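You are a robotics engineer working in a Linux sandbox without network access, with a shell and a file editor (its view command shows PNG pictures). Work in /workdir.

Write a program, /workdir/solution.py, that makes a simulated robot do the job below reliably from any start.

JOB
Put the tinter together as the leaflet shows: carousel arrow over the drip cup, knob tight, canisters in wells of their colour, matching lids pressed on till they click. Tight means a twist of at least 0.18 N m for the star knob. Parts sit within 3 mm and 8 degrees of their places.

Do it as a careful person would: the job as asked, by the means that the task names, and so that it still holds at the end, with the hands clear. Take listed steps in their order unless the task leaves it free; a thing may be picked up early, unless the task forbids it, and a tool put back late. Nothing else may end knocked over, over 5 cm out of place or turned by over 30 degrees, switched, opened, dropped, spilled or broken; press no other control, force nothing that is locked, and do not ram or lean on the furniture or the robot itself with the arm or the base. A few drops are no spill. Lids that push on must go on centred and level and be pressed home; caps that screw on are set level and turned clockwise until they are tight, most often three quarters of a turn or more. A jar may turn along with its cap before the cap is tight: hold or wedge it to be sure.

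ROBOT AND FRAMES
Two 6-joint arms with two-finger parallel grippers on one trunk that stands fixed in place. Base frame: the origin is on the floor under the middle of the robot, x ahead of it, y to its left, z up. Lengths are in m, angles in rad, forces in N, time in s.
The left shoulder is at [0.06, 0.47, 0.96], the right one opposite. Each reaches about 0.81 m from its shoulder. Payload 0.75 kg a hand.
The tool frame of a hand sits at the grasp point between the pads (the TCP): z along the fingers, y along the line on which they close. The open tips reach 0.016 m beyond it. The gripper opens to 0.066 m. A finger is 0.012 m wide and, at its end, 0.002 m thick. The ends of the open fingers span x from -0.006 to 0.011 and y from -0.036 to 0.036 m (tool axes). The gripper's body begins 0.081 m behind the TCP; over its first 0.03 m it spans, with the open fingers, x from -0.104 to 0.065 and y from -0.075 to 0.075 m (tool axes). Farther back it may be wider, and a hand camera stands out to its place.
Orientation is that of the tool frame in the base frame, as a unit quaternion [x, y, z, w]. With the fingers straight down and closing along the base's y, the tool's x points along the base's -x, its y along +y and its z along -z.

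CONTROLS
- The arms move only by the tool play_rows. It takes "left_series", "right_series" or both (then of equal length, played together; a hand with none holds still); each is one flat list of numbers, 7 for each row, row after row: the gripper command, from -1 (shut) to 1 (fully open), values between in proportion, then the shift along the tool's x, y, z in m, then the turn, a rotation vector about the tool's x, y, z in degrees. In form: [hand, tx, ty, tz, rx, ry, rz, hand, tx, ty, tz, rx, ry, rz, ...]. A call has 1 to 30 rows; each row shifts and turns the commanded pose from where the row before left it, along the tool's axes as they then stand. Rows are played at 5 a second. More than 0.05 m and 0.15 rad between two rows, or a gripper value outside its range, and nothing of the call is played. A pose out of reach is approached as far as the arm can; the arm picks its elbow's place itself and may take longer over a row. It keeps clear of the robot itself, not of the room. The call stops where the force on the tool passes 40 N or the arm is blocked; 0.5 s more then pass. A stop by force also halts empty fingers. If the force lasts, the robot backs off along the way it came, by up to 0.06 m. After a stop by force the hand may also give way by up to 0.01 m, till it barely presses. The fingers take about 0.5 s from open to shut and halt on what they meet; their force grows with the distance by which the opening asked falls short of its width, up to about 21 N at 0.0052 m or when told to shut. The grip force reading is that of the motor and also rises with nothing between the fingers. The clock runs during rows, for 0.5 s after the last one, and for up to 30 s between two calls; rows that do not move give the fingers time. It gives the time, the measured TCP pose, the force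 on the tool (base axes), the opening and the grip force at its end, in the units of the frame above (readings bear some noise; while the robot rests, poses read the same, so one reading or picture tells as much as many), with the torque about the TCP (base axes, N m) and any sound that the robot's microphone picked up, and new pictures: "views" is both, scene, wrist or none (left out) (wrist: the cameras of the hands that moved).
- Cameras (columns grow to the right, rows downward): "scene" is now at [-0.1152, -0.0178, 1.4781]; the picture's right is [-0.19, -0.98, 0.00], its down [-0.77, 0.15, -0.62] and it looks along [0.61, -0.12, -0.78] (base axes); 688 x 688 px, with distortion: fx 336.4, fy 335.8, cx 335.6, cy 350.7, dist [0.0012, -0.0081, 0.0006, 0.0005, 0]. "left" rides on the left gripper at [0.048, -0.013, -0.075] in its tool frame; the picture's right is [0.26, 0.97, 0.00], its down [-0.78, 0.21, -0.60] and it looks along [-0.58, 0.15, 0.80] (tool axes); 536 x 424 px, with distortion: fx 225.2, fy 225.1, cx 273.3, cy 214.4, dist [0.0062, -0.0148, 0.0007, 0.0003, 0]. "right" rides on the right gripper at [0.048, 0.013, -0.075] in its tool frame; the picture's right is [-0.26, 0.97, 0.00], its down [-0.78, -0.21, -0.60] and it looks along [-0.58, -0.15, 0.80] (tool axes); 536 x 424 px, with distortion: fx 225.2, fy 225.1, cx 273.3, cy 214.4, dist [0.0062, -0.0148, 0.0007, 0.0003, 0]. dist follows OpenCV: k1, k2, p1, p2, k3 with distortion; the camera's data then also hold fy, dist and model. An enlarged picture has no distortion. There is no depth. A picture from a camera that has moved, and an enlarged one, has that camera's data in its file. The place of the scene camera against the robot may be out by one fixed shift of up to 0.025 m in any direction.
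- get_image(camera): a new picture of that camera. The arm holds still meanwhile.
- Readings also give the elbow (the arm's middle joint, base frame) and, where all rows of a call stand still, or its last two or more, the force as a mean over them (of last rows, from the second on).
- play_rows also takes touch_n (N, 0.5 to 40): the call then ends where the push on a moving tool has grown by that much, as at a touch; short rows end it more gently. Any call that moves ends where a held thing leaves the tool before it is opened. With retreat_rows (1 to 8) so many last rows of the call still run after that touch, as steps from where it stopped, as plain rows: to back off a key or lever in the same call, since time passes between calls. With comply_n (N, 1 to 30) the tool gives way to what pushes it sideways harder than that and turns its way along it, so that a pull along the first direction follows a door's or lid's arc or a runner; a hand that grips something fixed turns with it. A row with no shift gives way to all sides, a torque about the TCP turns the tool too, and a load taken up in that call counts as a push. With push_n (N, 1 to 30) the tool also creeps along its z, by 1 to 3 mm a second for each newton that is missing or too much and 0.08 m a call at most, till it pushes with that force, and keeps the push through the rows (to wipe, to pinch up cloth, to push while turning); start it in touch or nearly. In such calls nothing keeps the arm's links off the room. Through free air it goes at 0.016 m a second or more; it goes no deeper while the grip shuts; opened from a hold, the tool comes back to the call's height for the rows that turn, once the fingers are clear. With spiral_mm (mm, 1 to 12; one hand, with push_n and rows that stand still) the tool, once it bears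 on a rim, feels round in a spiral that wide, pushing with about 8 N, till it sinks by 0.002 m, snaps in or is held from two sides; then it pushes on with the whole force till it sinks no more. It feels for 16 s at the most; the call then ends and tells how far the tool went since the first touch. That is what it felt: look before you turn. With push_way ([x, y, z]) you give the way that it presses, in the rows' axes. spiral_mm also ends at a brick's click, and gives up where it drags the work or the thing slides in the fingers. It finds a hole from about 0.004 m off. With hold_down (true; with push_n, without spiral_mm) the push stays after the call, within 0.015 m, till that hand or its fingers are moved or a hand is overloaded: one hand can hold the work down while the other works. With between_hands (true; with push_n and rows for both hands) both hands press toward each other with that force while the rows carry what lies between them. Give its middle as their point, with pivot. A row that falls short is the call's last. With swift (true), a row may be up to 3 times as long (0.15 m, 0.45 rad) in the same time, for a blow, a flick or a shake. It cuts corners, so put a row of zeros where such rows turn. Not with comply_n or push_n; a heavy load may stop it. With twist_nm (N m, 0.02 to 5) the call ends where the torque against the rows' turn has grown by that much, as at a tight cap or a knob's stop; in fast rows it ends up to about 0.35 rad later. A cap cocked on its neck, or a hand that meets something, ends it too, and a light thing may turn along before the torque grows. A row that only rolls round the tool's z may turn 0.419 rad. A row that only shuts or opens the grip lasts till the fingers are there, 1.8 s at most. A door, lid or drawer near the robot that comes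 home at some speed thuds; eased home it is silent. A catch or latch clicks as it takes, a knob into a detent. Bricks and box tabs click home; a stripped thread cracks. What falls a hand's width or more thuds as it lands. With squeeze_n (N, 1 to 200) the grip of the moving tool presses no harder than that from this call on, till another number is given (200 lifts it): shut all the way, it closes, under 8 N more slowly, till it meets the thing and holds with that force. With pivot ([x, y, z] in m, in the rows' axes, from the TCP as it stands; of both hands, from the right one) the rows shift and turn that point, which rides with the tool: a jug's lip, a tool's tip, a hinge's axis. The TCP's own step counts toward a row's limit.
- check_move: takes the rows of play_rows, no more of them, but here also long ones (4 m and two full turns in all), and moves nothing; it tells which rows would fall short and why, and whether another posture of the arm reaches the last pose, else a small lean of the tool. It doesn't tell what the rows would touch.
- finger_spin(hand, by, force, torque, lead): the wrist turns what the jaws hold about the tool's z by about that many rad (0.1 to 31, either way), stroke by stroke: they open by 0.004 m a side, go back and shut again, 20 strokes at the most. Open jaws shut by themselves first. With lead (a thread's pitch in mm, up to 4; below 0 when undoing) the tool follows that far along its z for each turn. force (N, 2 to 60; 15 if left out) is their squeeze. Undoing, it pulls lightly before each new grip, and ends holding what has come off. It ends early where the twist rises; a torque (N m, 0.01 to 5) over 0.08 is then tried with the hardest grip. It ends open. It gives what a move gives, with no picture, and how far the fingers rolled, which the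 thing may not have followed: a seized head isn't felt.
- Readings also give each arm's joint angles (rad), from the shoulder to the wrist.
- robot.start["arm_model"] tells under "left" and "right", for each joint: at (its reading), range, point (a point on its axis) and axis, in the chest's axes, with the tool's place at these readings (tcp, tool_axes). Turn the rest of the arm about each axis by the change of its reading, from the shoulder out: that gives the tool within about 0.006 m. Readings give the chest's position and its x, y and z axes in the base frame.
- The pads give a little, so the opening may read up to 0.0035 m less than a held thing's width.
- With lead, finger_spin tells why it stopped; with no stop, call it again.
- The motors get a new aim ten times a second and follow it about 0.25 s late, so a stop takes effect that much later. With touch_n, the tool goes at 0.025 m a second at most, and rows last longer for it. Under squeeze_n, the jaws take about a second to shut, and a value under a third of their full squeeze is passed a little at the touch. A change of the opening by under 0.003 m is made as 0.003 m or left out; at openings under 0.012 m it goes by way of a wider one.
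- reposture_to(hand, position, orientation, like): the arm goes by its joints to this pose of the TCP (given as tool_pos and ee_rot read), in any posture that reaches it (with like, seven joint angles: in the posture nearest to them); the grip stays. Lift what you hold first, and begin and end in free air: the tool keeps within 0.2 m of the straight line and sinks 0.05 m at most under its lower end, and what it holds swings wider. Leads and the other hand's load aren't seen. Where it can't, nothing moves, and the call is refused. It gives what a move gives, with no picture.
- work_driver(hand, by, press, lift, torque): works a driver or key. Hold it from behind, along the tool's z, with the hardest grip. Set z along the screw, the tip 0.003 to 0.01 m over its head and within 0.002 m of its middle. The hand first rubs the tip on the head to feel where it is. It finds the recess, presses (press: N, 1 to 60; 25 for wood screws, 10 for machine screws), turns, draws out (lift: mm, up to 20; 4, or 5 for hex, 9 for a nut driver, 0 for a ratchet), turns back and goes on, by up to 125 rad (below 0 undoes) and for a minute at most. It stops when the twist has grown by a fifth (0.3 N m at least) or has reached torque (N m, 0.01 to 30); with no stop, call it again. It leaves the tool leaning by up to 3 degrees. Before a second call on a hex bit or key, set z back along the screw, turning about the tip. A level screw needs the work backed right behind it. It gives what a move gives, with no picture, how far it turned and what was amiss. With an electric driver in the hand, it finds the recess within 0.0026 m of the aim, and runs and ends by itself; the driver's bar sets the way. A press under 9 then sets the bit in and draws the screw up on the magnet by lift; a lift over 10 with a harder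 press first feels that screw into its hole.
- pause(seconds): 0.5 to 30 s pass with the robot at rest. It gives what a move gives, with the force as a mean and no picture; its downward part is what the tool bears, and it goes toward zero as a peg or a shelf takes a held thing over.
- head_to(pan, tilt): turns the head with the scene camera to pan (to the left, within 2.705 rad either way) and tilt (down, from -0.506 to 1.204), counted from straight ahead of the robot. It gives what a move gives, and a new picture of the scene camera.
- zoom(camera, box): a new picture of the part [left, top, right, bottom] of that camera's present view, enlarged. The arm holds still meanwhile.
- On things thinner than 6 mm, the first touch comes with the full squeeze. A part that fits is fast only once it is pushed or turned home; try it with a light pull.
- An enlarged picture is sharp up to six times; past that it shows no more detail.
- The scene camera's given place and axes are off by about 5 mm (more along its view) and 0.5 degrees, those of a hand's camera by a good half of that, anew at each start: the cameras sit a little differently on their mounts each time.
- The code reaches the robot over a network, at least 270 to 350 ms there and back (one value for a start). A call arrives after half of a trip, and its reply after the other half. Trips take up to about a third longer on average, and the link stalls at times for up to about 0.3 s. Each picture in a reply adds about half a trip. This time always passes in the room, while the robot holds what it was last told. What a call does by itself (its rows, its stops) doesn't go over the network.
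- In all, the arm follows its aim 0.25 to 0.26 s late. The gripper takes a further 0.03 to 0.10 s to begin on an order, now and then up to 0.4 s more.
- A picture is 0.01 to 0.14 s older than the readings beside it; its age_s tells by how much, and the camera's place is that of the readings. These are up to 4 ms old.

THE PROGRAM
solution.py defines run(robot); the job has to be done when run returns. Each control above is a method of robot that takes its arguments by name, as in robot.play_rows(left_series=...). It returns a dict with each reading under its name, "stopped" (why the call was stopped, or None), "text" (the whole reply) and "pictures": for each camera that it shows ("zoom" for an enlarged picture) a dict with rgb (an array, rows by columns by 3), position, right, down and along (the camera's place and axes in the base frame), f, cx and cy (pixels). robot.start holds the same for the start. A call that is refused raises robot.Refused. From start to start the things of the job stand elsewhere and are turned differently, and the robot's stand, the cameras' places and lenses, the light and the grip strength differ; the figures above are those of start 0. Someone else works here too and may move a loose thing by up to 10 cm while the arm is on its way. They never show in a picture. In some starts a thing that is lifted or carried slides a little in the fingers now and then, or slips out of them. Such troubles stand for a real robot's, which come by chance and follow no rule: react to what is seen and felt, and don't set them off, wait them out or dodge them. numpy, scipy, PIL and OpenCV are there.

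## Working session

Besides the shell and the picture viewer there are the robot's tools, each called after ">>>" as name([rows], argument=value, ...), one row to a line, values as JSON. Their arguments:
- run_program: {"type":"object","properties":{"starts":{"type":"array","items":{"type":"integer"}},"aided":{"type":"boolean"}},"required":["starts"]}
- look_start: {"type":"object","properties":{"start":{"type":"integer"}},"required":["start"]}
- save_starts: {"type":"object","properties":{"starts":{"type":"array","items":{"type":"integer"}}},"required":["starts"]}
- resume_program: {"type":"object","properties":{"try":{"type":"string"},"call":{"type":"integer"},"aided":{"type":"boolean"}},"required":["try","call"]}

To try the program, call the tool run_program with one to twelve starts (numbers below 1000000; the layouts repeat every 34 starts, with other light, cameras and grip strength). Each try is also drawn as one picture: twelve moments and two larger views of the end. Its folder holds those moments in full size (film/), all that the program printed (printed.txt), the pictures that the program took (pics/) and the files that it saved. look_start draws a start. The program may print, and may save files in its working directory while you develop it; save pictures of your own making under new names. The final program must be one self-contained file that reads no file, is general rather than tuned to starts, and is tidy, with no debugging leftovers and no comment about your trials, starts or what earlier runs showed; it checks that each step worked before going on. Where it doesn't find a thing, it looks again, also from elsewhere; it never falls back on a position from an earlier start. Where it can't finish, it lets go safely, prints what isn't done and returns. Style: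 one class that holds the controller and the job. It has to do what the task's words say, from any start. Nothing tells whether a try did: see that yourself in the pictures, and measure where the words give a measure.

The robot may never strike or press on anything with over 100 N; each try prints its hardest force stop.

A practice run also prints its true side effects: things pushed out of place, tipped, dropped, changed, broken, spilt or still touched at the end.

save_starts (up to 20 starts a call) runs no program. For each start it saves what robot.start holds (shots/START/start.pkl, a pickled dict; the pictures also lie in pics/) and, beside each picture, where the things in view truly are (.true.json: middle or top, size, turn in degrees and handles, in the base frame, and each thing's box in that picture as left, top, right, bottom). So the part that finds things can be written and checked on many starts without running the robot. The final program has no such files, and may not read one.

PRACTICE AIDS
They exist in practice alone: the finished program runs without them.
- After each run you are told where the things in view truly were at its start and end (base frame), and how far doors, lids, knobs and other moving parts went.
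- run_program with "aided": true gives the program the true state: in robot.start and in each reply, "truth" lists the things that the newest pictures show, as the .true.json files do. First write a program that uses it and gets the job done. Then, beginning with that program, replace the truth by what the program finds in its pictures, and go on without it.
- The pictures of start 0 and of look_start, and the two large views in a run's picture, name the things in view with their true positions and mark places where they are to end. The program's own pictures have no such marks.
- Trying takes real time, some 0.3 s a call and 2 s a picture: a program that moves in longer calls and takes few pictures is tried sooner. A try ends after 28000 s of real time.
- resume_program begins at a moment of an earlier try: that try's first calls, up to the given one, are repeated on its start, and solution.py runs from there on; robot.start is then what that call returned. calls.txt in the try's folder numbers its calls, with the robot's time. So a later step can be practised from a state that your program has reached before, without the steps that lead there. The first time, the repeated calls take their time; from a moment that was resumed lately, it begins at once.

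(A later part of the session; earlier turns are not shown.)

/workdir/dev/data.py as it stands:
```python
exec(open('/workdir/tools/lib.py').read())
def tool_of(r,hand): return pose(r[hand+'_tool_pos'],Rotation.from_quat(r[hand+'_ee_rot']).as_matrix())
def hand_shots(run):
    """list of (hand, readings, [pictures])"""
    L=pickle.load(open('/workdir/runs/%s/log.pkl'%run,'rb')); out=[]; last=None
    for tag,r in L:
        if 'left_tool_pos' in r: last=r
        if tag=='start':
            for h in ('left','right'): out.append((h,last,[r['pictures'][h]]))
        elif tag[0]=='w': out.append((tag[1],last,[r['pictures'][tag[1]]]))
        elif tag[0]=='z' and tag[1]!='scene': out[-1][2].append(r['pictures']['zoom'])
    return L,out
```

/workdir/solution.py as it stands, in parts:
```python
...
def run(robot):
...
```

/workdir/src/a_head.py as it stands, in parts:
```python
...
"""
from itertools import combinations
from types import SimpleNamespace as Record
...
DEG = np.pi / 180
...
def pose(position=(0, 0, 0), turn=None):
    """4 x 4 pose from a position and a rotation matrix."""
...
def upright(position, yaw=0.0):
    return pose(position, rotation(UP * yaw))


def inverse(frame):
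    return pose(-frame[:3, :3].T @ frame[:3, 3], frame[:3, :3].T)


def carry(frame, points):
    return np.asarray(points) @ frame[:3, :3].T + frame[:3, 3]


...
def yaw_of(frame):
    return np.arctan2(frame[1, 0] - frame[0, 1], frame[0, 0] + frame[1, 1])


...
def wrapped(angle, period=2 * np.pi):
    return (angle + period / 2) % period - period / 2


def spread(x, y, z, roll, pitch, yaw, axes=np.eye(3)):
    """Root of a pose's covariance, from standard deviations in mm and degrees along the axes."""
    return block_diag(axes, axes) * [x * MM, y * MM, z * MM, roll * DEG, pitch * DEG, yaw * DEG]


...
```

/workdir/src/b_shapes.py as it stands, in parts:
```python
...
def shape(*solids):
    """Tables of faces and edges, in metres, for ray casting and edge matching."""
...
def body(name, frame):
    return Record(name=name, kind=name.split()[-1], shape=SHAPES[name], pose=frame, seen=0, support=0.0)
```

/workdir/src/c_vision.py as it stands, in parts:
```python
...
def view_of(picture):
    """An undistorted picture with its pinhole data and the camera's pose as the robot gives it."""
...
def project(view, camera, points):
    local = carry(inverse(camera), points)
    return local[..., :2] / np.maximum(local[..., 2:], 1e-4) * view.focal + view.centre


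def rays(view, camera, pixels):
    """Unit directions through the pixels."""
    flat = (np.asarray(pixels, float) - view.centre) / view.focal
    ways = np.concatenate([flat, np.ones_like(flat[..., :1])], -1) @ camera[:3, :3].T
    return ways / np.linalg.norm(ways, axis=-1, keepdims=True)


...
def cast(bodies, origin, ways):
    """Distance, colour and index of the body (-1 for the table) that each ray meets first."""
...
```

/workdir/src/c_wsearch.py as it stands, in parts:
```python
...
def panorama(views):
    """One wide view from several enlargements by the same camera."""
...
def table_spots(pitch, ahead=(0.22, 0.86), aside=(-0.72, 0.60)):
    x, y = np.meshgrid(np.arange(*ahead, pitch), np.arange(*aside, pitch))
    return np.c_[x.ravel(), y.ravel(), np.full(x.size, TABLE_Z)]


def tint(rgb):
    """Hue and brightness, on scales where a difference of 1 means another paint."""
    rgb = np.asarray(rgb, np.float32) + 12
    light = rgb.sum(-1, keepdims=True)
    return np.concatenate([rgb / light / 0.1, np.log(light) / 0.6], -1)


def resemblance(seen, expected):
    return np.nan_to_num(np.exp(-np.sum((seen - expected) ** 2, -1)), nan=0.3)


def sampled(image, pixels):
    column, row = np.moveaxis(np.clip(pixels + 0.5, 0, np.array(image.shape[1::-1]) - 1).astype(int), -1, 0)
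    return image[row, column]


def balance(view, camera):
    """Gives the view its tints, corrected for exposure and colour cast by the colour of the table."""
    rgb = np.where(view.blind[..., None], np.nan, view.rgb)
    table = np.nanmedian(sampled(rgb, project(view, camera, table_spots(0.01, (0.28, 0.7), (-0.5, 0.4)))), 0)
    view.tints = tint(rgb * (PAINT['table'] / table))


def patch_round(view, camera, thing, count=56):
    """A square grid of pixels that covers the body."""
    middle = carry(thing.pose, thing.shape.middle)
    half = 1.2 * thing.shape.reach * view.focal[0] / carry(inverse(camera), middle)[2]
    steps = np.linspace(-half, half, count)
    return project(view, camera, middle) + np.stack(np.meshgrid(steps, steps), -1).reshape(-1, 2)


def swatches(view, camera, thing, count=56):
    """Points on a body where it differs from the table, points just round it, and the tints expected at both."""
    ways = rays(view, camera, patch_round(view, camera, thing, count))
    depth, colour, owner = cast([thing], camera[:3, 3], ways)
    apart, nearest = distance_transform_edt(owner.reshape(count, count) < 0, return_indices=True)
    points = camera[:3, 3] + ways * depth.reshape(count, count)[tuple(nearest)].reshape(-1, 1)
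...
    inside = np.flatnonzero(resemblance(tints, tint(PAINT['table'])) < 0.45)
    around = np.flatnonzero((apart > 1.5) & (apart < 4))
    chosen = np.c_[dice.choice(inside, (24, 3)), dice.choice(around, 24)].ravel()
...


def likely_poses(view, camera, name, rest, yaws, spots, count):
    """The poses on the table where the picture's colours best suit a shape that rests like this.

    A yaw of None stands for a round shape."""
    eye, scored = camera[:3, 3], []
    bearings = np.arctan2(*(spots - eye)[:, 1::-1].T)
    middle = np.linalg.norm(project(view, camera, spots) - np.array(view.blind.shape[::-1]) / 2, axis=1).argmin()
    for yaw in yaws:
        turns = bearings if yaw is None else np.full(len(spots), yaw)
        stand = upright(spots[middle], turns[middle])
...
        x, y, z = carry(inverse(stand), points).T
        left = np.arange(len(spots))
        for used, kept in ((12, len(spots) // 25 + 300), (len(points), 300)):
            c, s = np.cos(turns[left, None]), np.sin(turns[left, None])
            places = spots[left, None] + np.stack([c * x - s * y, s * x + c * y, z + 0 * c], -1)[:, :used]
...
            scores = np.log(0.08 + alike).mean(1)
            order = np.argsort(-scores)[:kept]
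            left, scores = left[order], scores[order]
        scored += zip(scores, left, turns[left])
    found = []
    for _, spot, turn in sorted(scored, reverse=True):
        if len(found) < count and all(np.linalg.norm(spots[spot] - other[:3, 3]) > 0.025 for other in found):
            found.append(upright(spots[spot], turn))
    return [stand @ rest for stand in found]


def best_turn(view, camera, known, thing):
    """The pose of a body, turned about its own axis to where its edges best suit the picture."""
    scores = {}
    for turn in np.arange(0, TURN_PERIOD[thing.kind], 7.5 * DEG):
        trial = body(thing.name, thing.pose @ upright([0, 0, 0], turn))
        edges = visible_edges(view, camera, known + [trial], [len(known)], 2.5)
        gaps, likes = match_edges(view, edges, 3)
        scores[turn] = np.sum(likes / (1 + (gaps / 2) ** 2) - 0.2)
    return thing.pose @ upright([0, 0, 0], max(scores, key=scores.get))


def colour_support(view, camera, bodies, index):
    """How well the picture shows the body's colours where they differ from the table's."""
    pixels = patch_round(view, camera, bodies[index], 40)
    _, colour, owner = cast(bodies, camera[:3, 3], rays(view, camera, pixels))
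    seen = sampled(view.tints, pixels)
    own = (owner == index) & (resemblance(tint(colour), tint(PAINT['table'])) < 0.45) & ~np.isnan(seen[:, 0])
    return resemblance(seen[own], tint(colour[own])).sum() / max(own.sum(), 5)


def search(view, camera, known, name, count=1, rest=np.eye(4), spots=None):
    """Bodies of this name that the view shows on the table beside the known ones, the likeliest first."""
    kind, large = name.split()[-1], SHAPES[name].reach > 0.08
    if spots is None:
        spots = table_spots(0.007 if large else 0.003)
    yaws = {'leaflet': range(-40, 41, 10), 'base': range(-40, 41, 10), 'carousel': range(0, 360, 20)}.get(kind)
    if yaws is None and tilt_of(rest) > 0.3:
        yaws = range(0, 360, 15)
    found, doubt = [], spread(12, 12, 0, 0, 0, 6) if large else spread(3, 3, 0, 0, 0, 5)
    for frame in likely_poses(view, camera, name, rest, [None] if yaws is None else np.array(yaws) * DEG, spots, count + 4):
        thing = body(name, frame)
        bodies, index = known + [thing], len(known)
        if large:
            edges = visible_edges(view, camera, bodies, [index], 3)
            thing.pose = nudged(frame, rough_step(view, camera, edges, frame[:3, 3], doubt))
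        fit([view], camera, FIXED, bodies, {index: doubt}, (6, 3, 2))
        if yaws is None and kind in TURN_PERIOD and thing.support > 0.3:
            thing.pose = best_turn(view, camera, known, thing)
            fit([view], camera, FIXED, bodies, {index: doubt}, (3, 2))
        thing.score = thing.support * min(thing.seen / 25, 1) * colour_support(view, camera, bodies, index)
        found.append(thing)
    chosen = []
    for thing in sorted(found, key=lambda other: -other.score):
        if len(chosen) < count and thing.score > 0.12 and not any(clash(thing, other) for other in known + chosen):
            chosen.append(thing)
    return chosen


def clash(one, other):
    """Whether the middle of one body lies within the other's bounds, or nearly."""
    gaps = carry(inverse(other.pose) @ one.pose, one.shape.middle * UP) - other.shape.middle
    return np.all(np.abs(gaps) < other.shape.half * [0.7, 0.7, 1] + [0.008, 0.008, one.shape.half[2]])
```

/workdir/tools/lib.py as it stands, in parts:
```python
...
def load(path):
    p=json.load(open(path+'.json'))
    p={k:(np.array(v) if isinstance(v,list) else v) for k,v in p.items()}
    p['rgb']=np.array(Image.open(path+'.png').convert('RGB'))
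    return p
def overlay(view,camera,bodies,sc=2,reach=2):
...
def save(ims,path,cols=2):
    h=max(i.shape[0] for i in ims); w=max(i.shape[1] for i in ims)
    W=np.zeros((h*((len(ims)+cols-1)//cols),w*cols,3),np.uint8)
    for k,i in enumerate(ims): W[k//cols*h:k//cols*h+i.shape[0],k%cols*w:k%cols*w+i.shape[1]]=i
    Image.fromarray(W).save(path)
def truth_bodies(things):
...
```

```bash
cd /workdir && python - <<'E'
s=open('src/c_wsearch.py').read()
i=s.index('def resemblance'); j=s.index('def sampled')
s=s[:i]+'''def resemblance(seen, expected):
    """0 to 1: how alike two tints are; an unseen one counts for little."""
    return np.nan_to_num(1 / (1 + 0.7 * np.sum((seen - expected) ** 2, -1)) ** 2, nan=0.15)


'''+s[j:]
s=s.replace("np.log(light) / 0.6","np.log(light) / 0.75")
i=s.index('def swatches'); j=s.index('def best_turn')
s=s[:i]+'''def telling(tints):
    """Which of these tints can be told from the table's."""
    return resemblance(tints, tint(PAINT['table'])) < 0.5


def swatches(view, camera, thing, count=56):
    """Points on a body, the more the more telling its paint, points just round it, and the tints expected there."""
    ways = rays(view, camera, patch_round(view, camera, thing, count))
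    depth, colour, owner = cast([thing], camera[:3, 3], ways)
    apart, nearest = distance_transform_edt(owner.reshape(count, count) < 0, return_indices=True)
    points = camera[:3, 3] + ways * depth.reshape(count, count)[tuple(nearest)].reshape(-1, 1)
    dice, tints = np.random.default_rng(0), tint(colour)
    weights = telling(tints) * (1 - resemblance(tints, tint(PAINT['table']))) ** 2
    inside = dice.choice(len(ways), (24, 3), p=weights / weights.sum(dtype=float))
    chosen = np.c_[inside, dice.choice(np.flatnonzero((apart > 1.5) & (apart < 4)), 24)].ravel()
    return points[chosen], tints[chosen]


def likely_poses(view, camera, name, rest, yaws, spots):
    """Yields poses on the table for a shape that rests like this, first those whose colours best suit the picture.

    A yaw of None stands for a round shape."""
    eye, scored = camera[:3, 3], []
    bearings = np.arctan2(*(spots - eye)[:, 1::-1].T)
    middle = np.linalg.norm(project(view, camera, spots) - np.array(view.blind.shape[::-1]) / 2, axis=1).argmin()
    for yaw in yaws:
        turns = bearings if yaw is None else np.full(len(spots), yaw)
        stand = upright(spots[middle], turns[middle])
        points, tints = swatches(view, camera, body(name, stand @ rest))
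        left = np.arange(len(spots))
        for used in (16, len(points)):
            left = left[:len(spots) // 15 + 200] if used > 16 else left
            x, y, z = carry(inverse(stand), points[:used]).T
            c, s = np.cos(turns[left, None]), np.sin(turns[left, None])
            places = spots[left, None] + np.stack([c * x - s * y, s * x + c * y, z + 0 * c], -1)
            scores = np.log(0.05 + resemblance(sampled(view.tints, project(view, camera, places)), tints[:used])).mean(1)
            left, scores = left[np.argsort(-scores)], np.sort(scores)[::-1]
        scored.append(np.c_[scores, spots[left], turns[left]])
    scored = np.vstack(scored)
    while len(scored):
        best = scored[scored[:, 0].argmax()]
        yield upright(best[1:4], best[4]) @ rest
        scored = scored[np.linalg.norm(scored[:, 1:4] - best[1:4], axis=1) > 0.022]


'''+s[j:]
s=s.replace("(resemblance(tint(colour), tint(PAINT['table'])) < 0.45)","telling(tint(colour))")
i=s.index('    found, doubt = []'); j=s.index('        bodies, index = known')
s=s[:i]+'''    found, doubt = [], spread(12, 12, 0, 0, 0, 6) if large else spread(3, 3, 0, 0, 0, 5)
    frames = likely_poses(view, camera, name, rest, [None] if yaws is None else np.array(yaws) * DEG, spots)
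    free = (frame for frame in frames if not any(clash(body(name, frame), other) for other in known))
    for frame in islice(free, 2 * count + 3):
        thing = body(name, frame)
'''+s[j:]
s=s.replace("thing.score > 0.12","thing.score > (0.05 if large else 0.15)")
open('src/c_wsearch.py','w').write(s)
s=open('src/a_head.py').read()
s=s.replace("import combinations","import combinations, islice")
open('src/a_head.py','w').write(s)
E
cat > dev/bench_search.py <<'E'
exec(open('/workdir/tools/lib.py').read())
import sys
from multiprocessing import Pool
def one(run):
    S=pickle.load(open(run+'/survey.pkl','rb')); n0=int(run.split('start')[1])%34
    V=panorama([view_of(z) for z in (S['zooms'][1],S['zooms'][0],S['zooms'][2])]); cam=V.given; balance(V,cam)
    B=[]; t=time.time(); miss=[]; junk={}
    for name,n in [('carousel',1),('base',1),('leaflet',1)]+[(c+' canister',1) for c in WELL_ANGLES]+[(c+' lid',1) for c in WELL_ANGLES]+[('cup',1),('stirrer',4),('plunger',4),('knob',1),('spacer',1)]:
        f=search(V,cam,B,name,n+1,pose([0,0,.006*(name=='plunger')])); B+=f[:n]
        if len(f)<n: miss.append(name)
        if len(f)>n: junk[name]=round(float(f[n].score),2)
        if name=='base':
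            cam,_=fit([V],cam,spread(0,0,15,.5,.5,0),B,{i:spread(20,20,0,0,0,3) for i in range(len(B))},(5,4,3,2))
    cam,_=fit([V],cam,spread(0,0,10,.5,.5,0),B,{i:spread(10,10,0,0,0,10) for i in range(len(B))},(5,3,2))
    T=truth_bodies(json.load(open('shots/%d/pics/000_scene.true.json'%n0))['things'])
    P=[(t_,min((b for b in B if b.name==t_.name),key=lambda b:np.linalg.norm(b.pose[:3,3]-t_.pose[:3,3]),default=None)) for t_ in T]; P=[p for p in P if p[1]]
    a=np.array([p[0].pose[:2,3]@[1,1j] for p in P]); b=np.array([p[1].pose[:2,3]@[1,1j] for p in P])
    r=np.sum((a-a.mean())*np.conj(b-b.mean())); r/=abs(r); e=abs(a-a.mean()-r*(b-b.mean()))*1e3
    ye=[abs(wrapped(yaw_of(p[0].pose)-yaw_of(p[1].pose)))/DEG for p in P if p[0].kind in('canister','carousel')]
    low=sorted(B,key=lambda b:b.score)[:2]
    print(run[-3:],'%.0fs'%(time.time()-t),'miss',miss,'junk',junk,'err %.1f max %.1f %s yaw %.1f'%(np.median(e),e.max(),P[e.argmax()][0].name,max(ye)),'shift',np.round((a.mean()-b.mean())*1e3),'low',[(b.name,round(float(b.score),2)) for b in low],flush=True)
    return [(b.name,b.pose) for b in B]
if __name__=='__main__':
    R=sorted(os.path.dirname(p) for p in glob.glob('runs/*/survey.pkl'))
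    with Pool(2) as p: out=p.map(one,R)
    pickle.dump(dict(zip(R,out)),open('dev/maps.pkl','wb'))
E
OMP_NUM_THREADS=1 python dev/bench_search.py
```

```text
102 12s miss [] junk {'leaflet': 0.51} err 0.8 max 1.5 knob yaw 0.9 shift (-4+17j) low [('knob', 0.31), ('stirrer', 0.39)]
104 13s miss [] junk {'leaflet': 0.43} err 0.5 max 1.4 stirrer yaw 0.8 shift (-5+15j) low [('carousel', 0.2), ('base', 0.3)]
103 12s miss [] junk {'leaflet': 0.54} err 0.7 max 1.1 carousel yaw 0.8 shift (-15-5j) low [('carousel', 0.19), ('knob', 0.24)]
105 12s miss ['leaflet'] junk {'stirrer': 0.18, 'plunger': 0.17} err 0.8 max 1.5 knob yaw 0.9 shift (-19-8j) low [('carousel', 0.16), ('base', 0.27)]
109 12s miss [] junk {'base': 0.06, 'leaflet': 0.5} err 0.7 max 1.4 knob yaw 0.6 shift (4+15j) low [('knob', 0.29), ('stirrer', 0.38)]
106 12s miss [] junk {'leaflet': 0.28, 'red canister': 0.37} err 0.7 max 1.3 knob yaw 0.6 shift (1+7j) low [('carousel', 0.15), ('base', 0.23)]
107 11s miss [] junk {'leaflet': 0.2} err 0.6 max 1.3 cup yaw 1.0 shift (-13+2j) low [('leaflet', 0.21), ('knob', 0.29)]
110 12s miss [] junk {'base': 0.1, 'leaflet': 0.47} err 0.5 max 1.4 knob yaw 0.5 shift (8-7j) low [('knob', 0.23), ('plunger', 0.31)]
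111 11s miss [] junk {'leaflet': 0.49, 'cup': 0.15} err 0.7 max 1.8 knob yaw 1.2 shift (9-14j) low [('carousel', 0.15), ('knob', 0.27)]
113 11s miss [] junk {'base': 0.08, 'leaflet': 0.5, 'stirrer': 0.17} err 0.7 max 1.8 blue canister yaw 1.0 shift (-5-12j) low [('carousel', 0.17), ('knob', 0.25)]
112 12s miss [] junk {} err 0.6 max 1.1 knob yaw 0.8 shift (-12+1j) low [('leaflet', 0.07), ('knob', 0.28)]
```

```bash
cd /workdir && cat > /tmp/d.py <<'E'
exec(open('/workdir/tools/lib.py').read())
M=pickle.load(open('dev/maps.pkl','rb')); ims=[]
for r,B in M.items():
    for n,p in B:
        if n in('leaflet','base'): print(r[-3:],n,p[:2,3],round(yaw_of(p)/DEG,1),end=' | ')
    print()
for run in ('runs/009_start105','runs/009_start112'):
    S=pickle.load(open(run+'/survey.pkl','rb'))
    V=panorama([view_of(z) for z in (S['zooms'][1],S['zooms'][0],S['zooms'][2])])
    ims.append(cv2.resize(overlay(V,V.given,[body(*b) for b in M[run] if b[0]=='leaflet'],1),None,fx=.6,fy=.6))
save(ims,'pics/t.png',2)
E
python /tmp/d.py
```

```text
102 base [ 0.5437 -0.1262] 0.1 | 102 leaflet [0.6958 0.0225] 0.9 | 
103 base [ 0.5549 -0.1045] 0.2 | 103 leaflet [0.7102 0.0198] -6.9 | 
104 base [ 0.5446 -0.1244] 0.1 | 104 leaflet [0.693  0.0388] 0.5 | 
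105 base [ 0.5592 -0.002 ] 0.1 | 
106 base [ 0.538  -0.0168] 0.6 | 106 leaflet [0.6642 0.1053] 3.2 | 
107 base [ 0.5536 -0.111 ] -0.1 | 107 leaflet [0.5925 0.0333] 0.1 | 
109 base [ 0.5359 -0.1242] 0.2 | 109 leaflet [ 0.6409 -0.0066] -0.1 | 
110 base [ 0.532  -0.1029] 0.0 | 110 leaflet [0.6572 0.0525] 1.4 | 
111 base [0.5303 0.0045] 0.6 | 111 leaflet [0.6856 0.1242] 6.4 | 
112 base [ 0.5523 -0.0104] -0.2 | 112 leaflet [ 0.524  -0.5813] 47.9 | 
113 base [ 0.5439 -0.0976] 0.3 | 113 leaflet [0.6933 0.0489] -2.3 | 
```

View /workdir/pics/t.png

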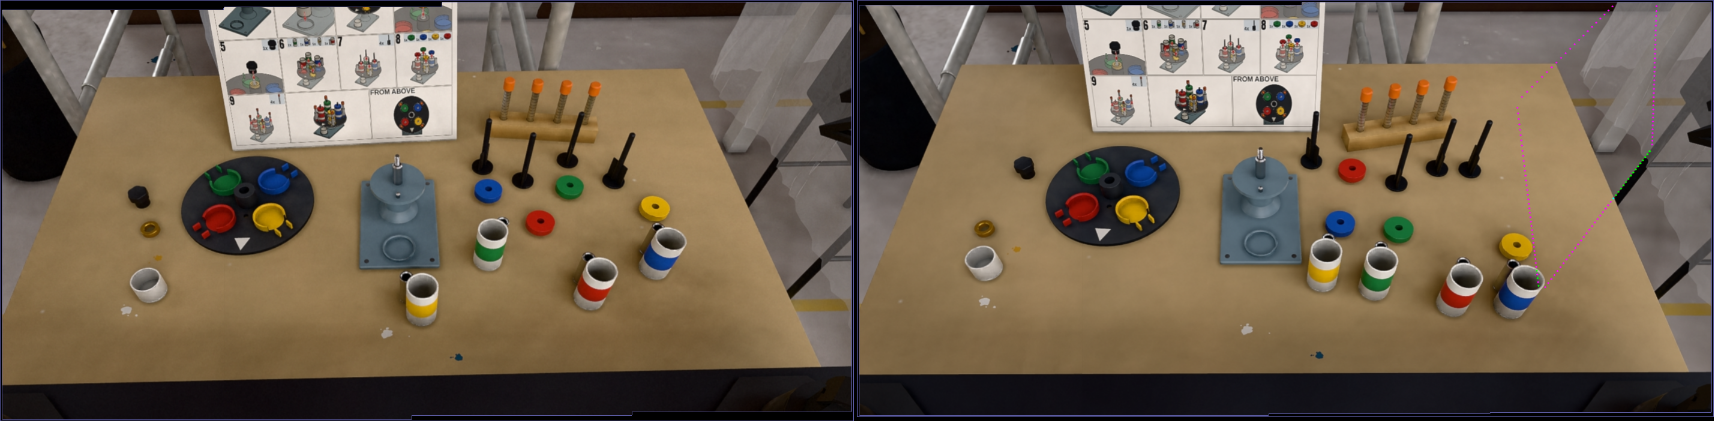

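```bash
cd /workdir && python - <<'E'
s=open('src/c_wsearch.py').read()
s=s.replace('''    """0 to 1: how alike two tints are; an unseen one counts for little."""
    return np.nan_to_num(1 / (1 + 0.7 * np.sum((seen - expected) ** 2, -1)) ** 2, nan=0.15)''','''    """0 to 1: how alike two tints are."""
    return 1 / (1 + 0.7 * np.sum((seen - expected) ** 2, -1)) ** 2''')
s=s.replace('''            scores = np.log(0.05 + resemblance(sampled(view.tints, project(view, camera, places)), tints[:used])).mean(1)
''','''            alike = resemblance(sampled(view.tints, project(view, camera, places)), tints[:used])
            shown = np.sum(~np.isnan(alike), 1)
            scores = np.nansum(np.log(0.05 + alike), 1) / np.maximum(shown, 1) - 9 * (shown < 0.35 * used)
''')
s=s.replace("'leaflet': range(-40, 41, 10)","'leaflet': range(-20, 21, 5)")
s=s.replace("""        spots = table_spots(0.007 if large else 0.003)
""","""        spots = table_spots(0.007, (0.6, 0.86), (-0.25, 0.35)) if kind == 'leaflet' else table_spots(0.007 if large else 0.003)
""")
open('src/c_wsearch.py','w').write(s)
E
OMP_NUM_THREADS=1 python dev/bench_search.py; python /tmp/d.py
```

```text
102 12s miss [] junk {'leaflet': 0.51} err 0.8 max 1.5 knob yaw 0.9 shift (-4+17j) low [('knob', 0.31), ('stirrer', 0.39)]
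104 12s miss [] junk {'leaflet': 0.45} err 0.5 max 1.4 stirrer yaw 0.8 shift (-5+15j) low [('carousel', 0.2), ('base', 0.3)]
105 10s miss [] junk {'leaflet': 0.49, 'stirrer': 0.18, 'plunger': 0.17} err 0.8 max 1.5 knob yaw 0.9 shift (-19-8j) low [('carousel', 0.16), ('base', 0.27)]
103 11s miss [] junk {'leaflet': 0.54} err 0.7 max 1.1 carousel yaw 0.8 shift (-15-5j) low [('carousel', 0.19), ('knob', 0.24)]
106 12s miss [] junk {'leaflet': 0.46, 'red canister': 0.37} err 0.7 max 1.3 knob yaw 0.6 shift (1+7j) low [('carousel', 0.15), ('base', 0.23)]
109 12s miss [] junk {'base': 0.06, 'leaflet': 0.47} err 0.7 max 1.4 knob yaw 0.7 shift (4+15j) low [('knob', 0.29), ('stirrer', 0.38)]
110 12s miss [] junk {'leaflet': 0.46} err 0.5 max 1.4 knob yaw 0.5 shift (8-7j) low [('knob', 0.23), ('plunger', 0.31)]
107 12s miss [] junk {'leaflet': 0.47} err 0.6 max 1.3 cup yaw 1.0 shift (-13+2j) low [('knob', 0.29), ('plunger', 0.42)]
111 11s miss [] junk {'base': 0.06, 'leaflet': 0.49, 'cup': 0.15, 'stirrer': 0.18} err 0.7 max 1.9 knob yaw 1.2 shift (9-14j) low [('carousel', 0.15), ('knob', 0.27)]
113 11s miss [] junk {'leaflet': 0.5, 'stirrer': 0.17} err 0.7 max 1.8 blue canister yaw 1.0 shift (-5-12j) low [('carousel', 0.17), ('knob', 0.25)]
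112 11s miss [] junk {'leaflet': 0.49} err 0.6 max 1.1 knob yaw 0.7 shift (-12+1j) low [('knob', 0.28), ('plunger', 0.39)]
102 base [ 0.5437 -0.1262] 0.1 | 102 leaflet [0.6958 0.0225] 0.9 | 
103 base [ 0.5548 -0.1045] 0.2 | 103 leaflet [0.7101 0.0199] -7.0 | 
104 base [ 0.5446 -0.1244] 0.1 | 104 leaflet [0.693  0.0388] 0.5 | 
105 base [ 0.5592 -0.002 ] 0.1 | 105 leaflet [0.7319 0.0975] 2.8 | 
106 base [ 0.538  -0.0168] 0.6 | 106 leaflet [0.6643 0.1054] 3.2 | 
107 base [ 0.5535 -0.1112] -0.2 | 107 leaflet [0.7058 0.0198] 0.2 | 
109 base [ 0.5359 -0.1242] 0.2 | 109 leaflet [ 0.6409 -0.0066] -0.2 | 
110 base [ 0.532  -0.1029] 0.0 | 110 leaflet [0.6572 0.0525] 1.4 | 
111 base [0.5303 0.0045] 0.6 | 111 leaflet [0.6754 0.121 ] 6.4 | 
112 base [ 0.5523 -0.0104] -0.2 | 112 leaflet [0.7402 0.0905] 0.1 | 
113 base [ 0.5439 -0.0976] 0.4 | 113 leaflet [0.6933 0.0489] -2.3 | 
```

```bash
cd /workdir && python - <<'E'
import pickle,numpy as np
np.set_printoptions(precision=4,suppress=True,linewidth=200)
S=pickle.load(open('runs/009_start105/survey.pkl','rb'))
r=S['park','left']; print({k:v for k,v in r.items() if k not in('pictures','text')}); print(r['text'][:300])
print(S['start']['arm_model']['left']); print({k:v for k,v in S['left'].items() if k!='rgb'})
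E
cat runs/007_start1/calls.txt | head -8; cat dev/bundle.py | head -30; ls runs/007_start1; grep -n "grav" -r /tmp/*.py | head
```

```text
{'stopped': None, 'time_s': 2.7, 'left_tool_pos': [0.3403, 0.48, 1.0759], 'left_ee_rot': [0.839, -0.392, 0.34, 0.165], 'left_contact_force': [1.7, 1.3, 1.3], 'left_wrist_torque': [0.04, 0.05, -0.07], 'left_gripper_width': 0.0661, 'left_grasp_force': 0.1, 'left_joint angles': [-0.553, -0.431, 0.0, 2.133, 0.784, 1.389, 1.585], 'left_elbow': [-0.0011, 0.4331, 1.2568], 'right_tool_pos': [0.3015, -0.1841, 1.0754], 'right_ee_rot': [-0.003, 1.0, -0.008, -0.007], 'right_contact_force': [-0.9, 0.2, 0.0], 'right_wrist_torque': [0.01, -0.05, -0.03], 'right_gripper_width': 0.0661, 'right_grasp_force': 0.1, 'right_joint angles': [0.869, 0.066, 0.0, 1.44, 0.002, 1.658, 0.864], 'right_elbow': [0.111, -0.4098, 1.255], 'chest position': [-0.0002, 0.0001, 0.9599], 'chest axes': [[1.0, 0.0, 0.0], [0.0, 1.0, 0.0], [0.0, 0.0, 1.0]], 'head pan, tilt': [-0.023, 1.018]}
time_s: 2.7
left_tool_pos: [0.3403, 0.48, 1.0759]
left_ee_rot: [0.839, -0.392, 0.34, 0.165]
left_contact_force: [1.7, 1.3, 1.3]
left_wrist_torque: [0.04, 0.05, -0.07]
left_gripper_width: 0.0661
left_grasp_force: 0.1
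left_joint angles: [-0.553, -0.431, 0.0, 2.133, 0.784, 1.389, 1.585]
left_elbow: [-0
{'at': [0.95347, 0.5243, 0.0, 0.91909, 0.00105, 1.72159, 0.94859], 'range': [[-3.05433, 3.05433], [-1.81514, 1.22173], [0.0, 0.0], [0.03491, 3.10669], [-3.05433, 3.05433], [-1.8326, 2.19911], [-3.05433, 3.05433]], 'point': [[0.06, 0.47, -0.0481], [0.06, 0.47, 0.0], [0.06, 0.47, 0.0], [0.1768, 0.3055, 0.2299], [0.2916, 0.1437, 0.2553], [0.349, 0.0629, 0.268], [0.3475, 0.0648, 0.1633]], 'axis': [[0.0, 0.0, -1.0], [0.8154, 0.5789, 0.0], [0.0, 0.0, 0.0], [0.8154, 0.5789, 0.0], [-0.5742, 0.8088, -0.127], [0.8155, 0.5788, -0.001], [0.0144, -0.0185, 0.9997]], 'slides': [False, False, False, False, False, False, False], 'tcp': [0.3462, 0.0666, 0.0683], 'tool_axes': [[-0.9999, 0.0041, 0.0137], [0.0043, 0.9998, 0.0184], [-0.0136, 0.0185, -0.9997]]}
{'position': array([0.3391, 0.5028, 1.1624]), 'right': array([-0.6239, -0.7578,  0.191 ]), 'down': array([-0.7809,  0.614 , -0.1144]), 'along': array([-0.0306, -0.2206, -0.9748]), 'f': 225.2, 'cx': 273.3, 'cy': 214.4, 'fy': 225.1, 'dist': array([ 0.0062, -0.0148,  0.0007,  0.0003,  0.    ]), 'model': 'radial', 'age_s': 0.014}
1 4.0 s reposture_to
2 7.9 s reposture_to
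3 9.6 s play_rows
4 11.2 s play_rows
5 12.9 s play_rows
6 14.5 s play_rows
7 16.1 s play_rows
8 17.8 s play_rows
exec(open('/workdir/dev/data.py').read())
from scipy.spatial import cKDTree
def bundle(D,build,free,cams,shots,bodies,bsig,reaches=(4,3,2,2),psig=2.0,verbose=True,pitch=4.0):
    """cams: list of Record(pose,start,sigma,pivot); shots: list of (view,camindex,bodylist(indices),offset pose or None)"""
    D0=dict(D); nP=len(free); nC=len(cams); wanted=list(bsig)
    scale=np.concatenate([np.full(nP,psig)]+[c.sigma for c in cams]+[bsig[i] for i in wanted])
    bstart={i:bodies[i].pose.copy() for i in wanted}
    state=np.zeros(len(scale))
    for reach in reaches:
        S=build(D); pert=[]
        for k in free:
            E=dict(D); E[k]+=0.1; F=build(E)
            pert.append({n:F[n] for n in F if not (np.array_equal(F[n].faces,S[n].faces) and np.array_equal(F[n].lines,S[n].lines))})
        for b in bodies: b.shape=S.get(b.name,b.shape)
        H=np.eye(len(scale)); g=-state.copy(); tot=0; good=0; ss=0; blocks=[]
        for view,ci,bl in shots:
            cam=cams[ci]; bs=[bodies[i] for i in bl]
            e=visible_edges(view,cam.pose,bs,range(len(bs)),pitch)
            if not len(e.owner): continue
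            gap,like=match_edges(view,e,reach)
            row=np.zeros((len(gap),len(scale)))
            row[:,nP+6*ci:nP+6*ci+6]=-np.einsum('ni,nij->nj',e.normals,image_motion(view,cam.pose,e.points,cam.start[:3,3]))
            for j,i in enumerate(bl):
                own=np.flatnonzero(e.owner==j)
                if not len(own): continue
                b=bodies[i]; mo=np.einsum('ni,nij->nj',e.normals[own],image_motion(view,cam.pose,e.points[own],b.pose[:3,3]))
                if i in bsig:
                    k=nP+6*nC+6*wanted.index(i); row[own,k:k+6]=mo
                eye=carry(inverse(b.pose),cam.pose[:3,3])
                sp=pitch*np.linalg.norm(carry(inverse(cam.pose)@b.pose,b.shape.middle))/view.focal[0]
calls.txt
film
film.png
log.pkl
pics
printed.txt
solution.py
```

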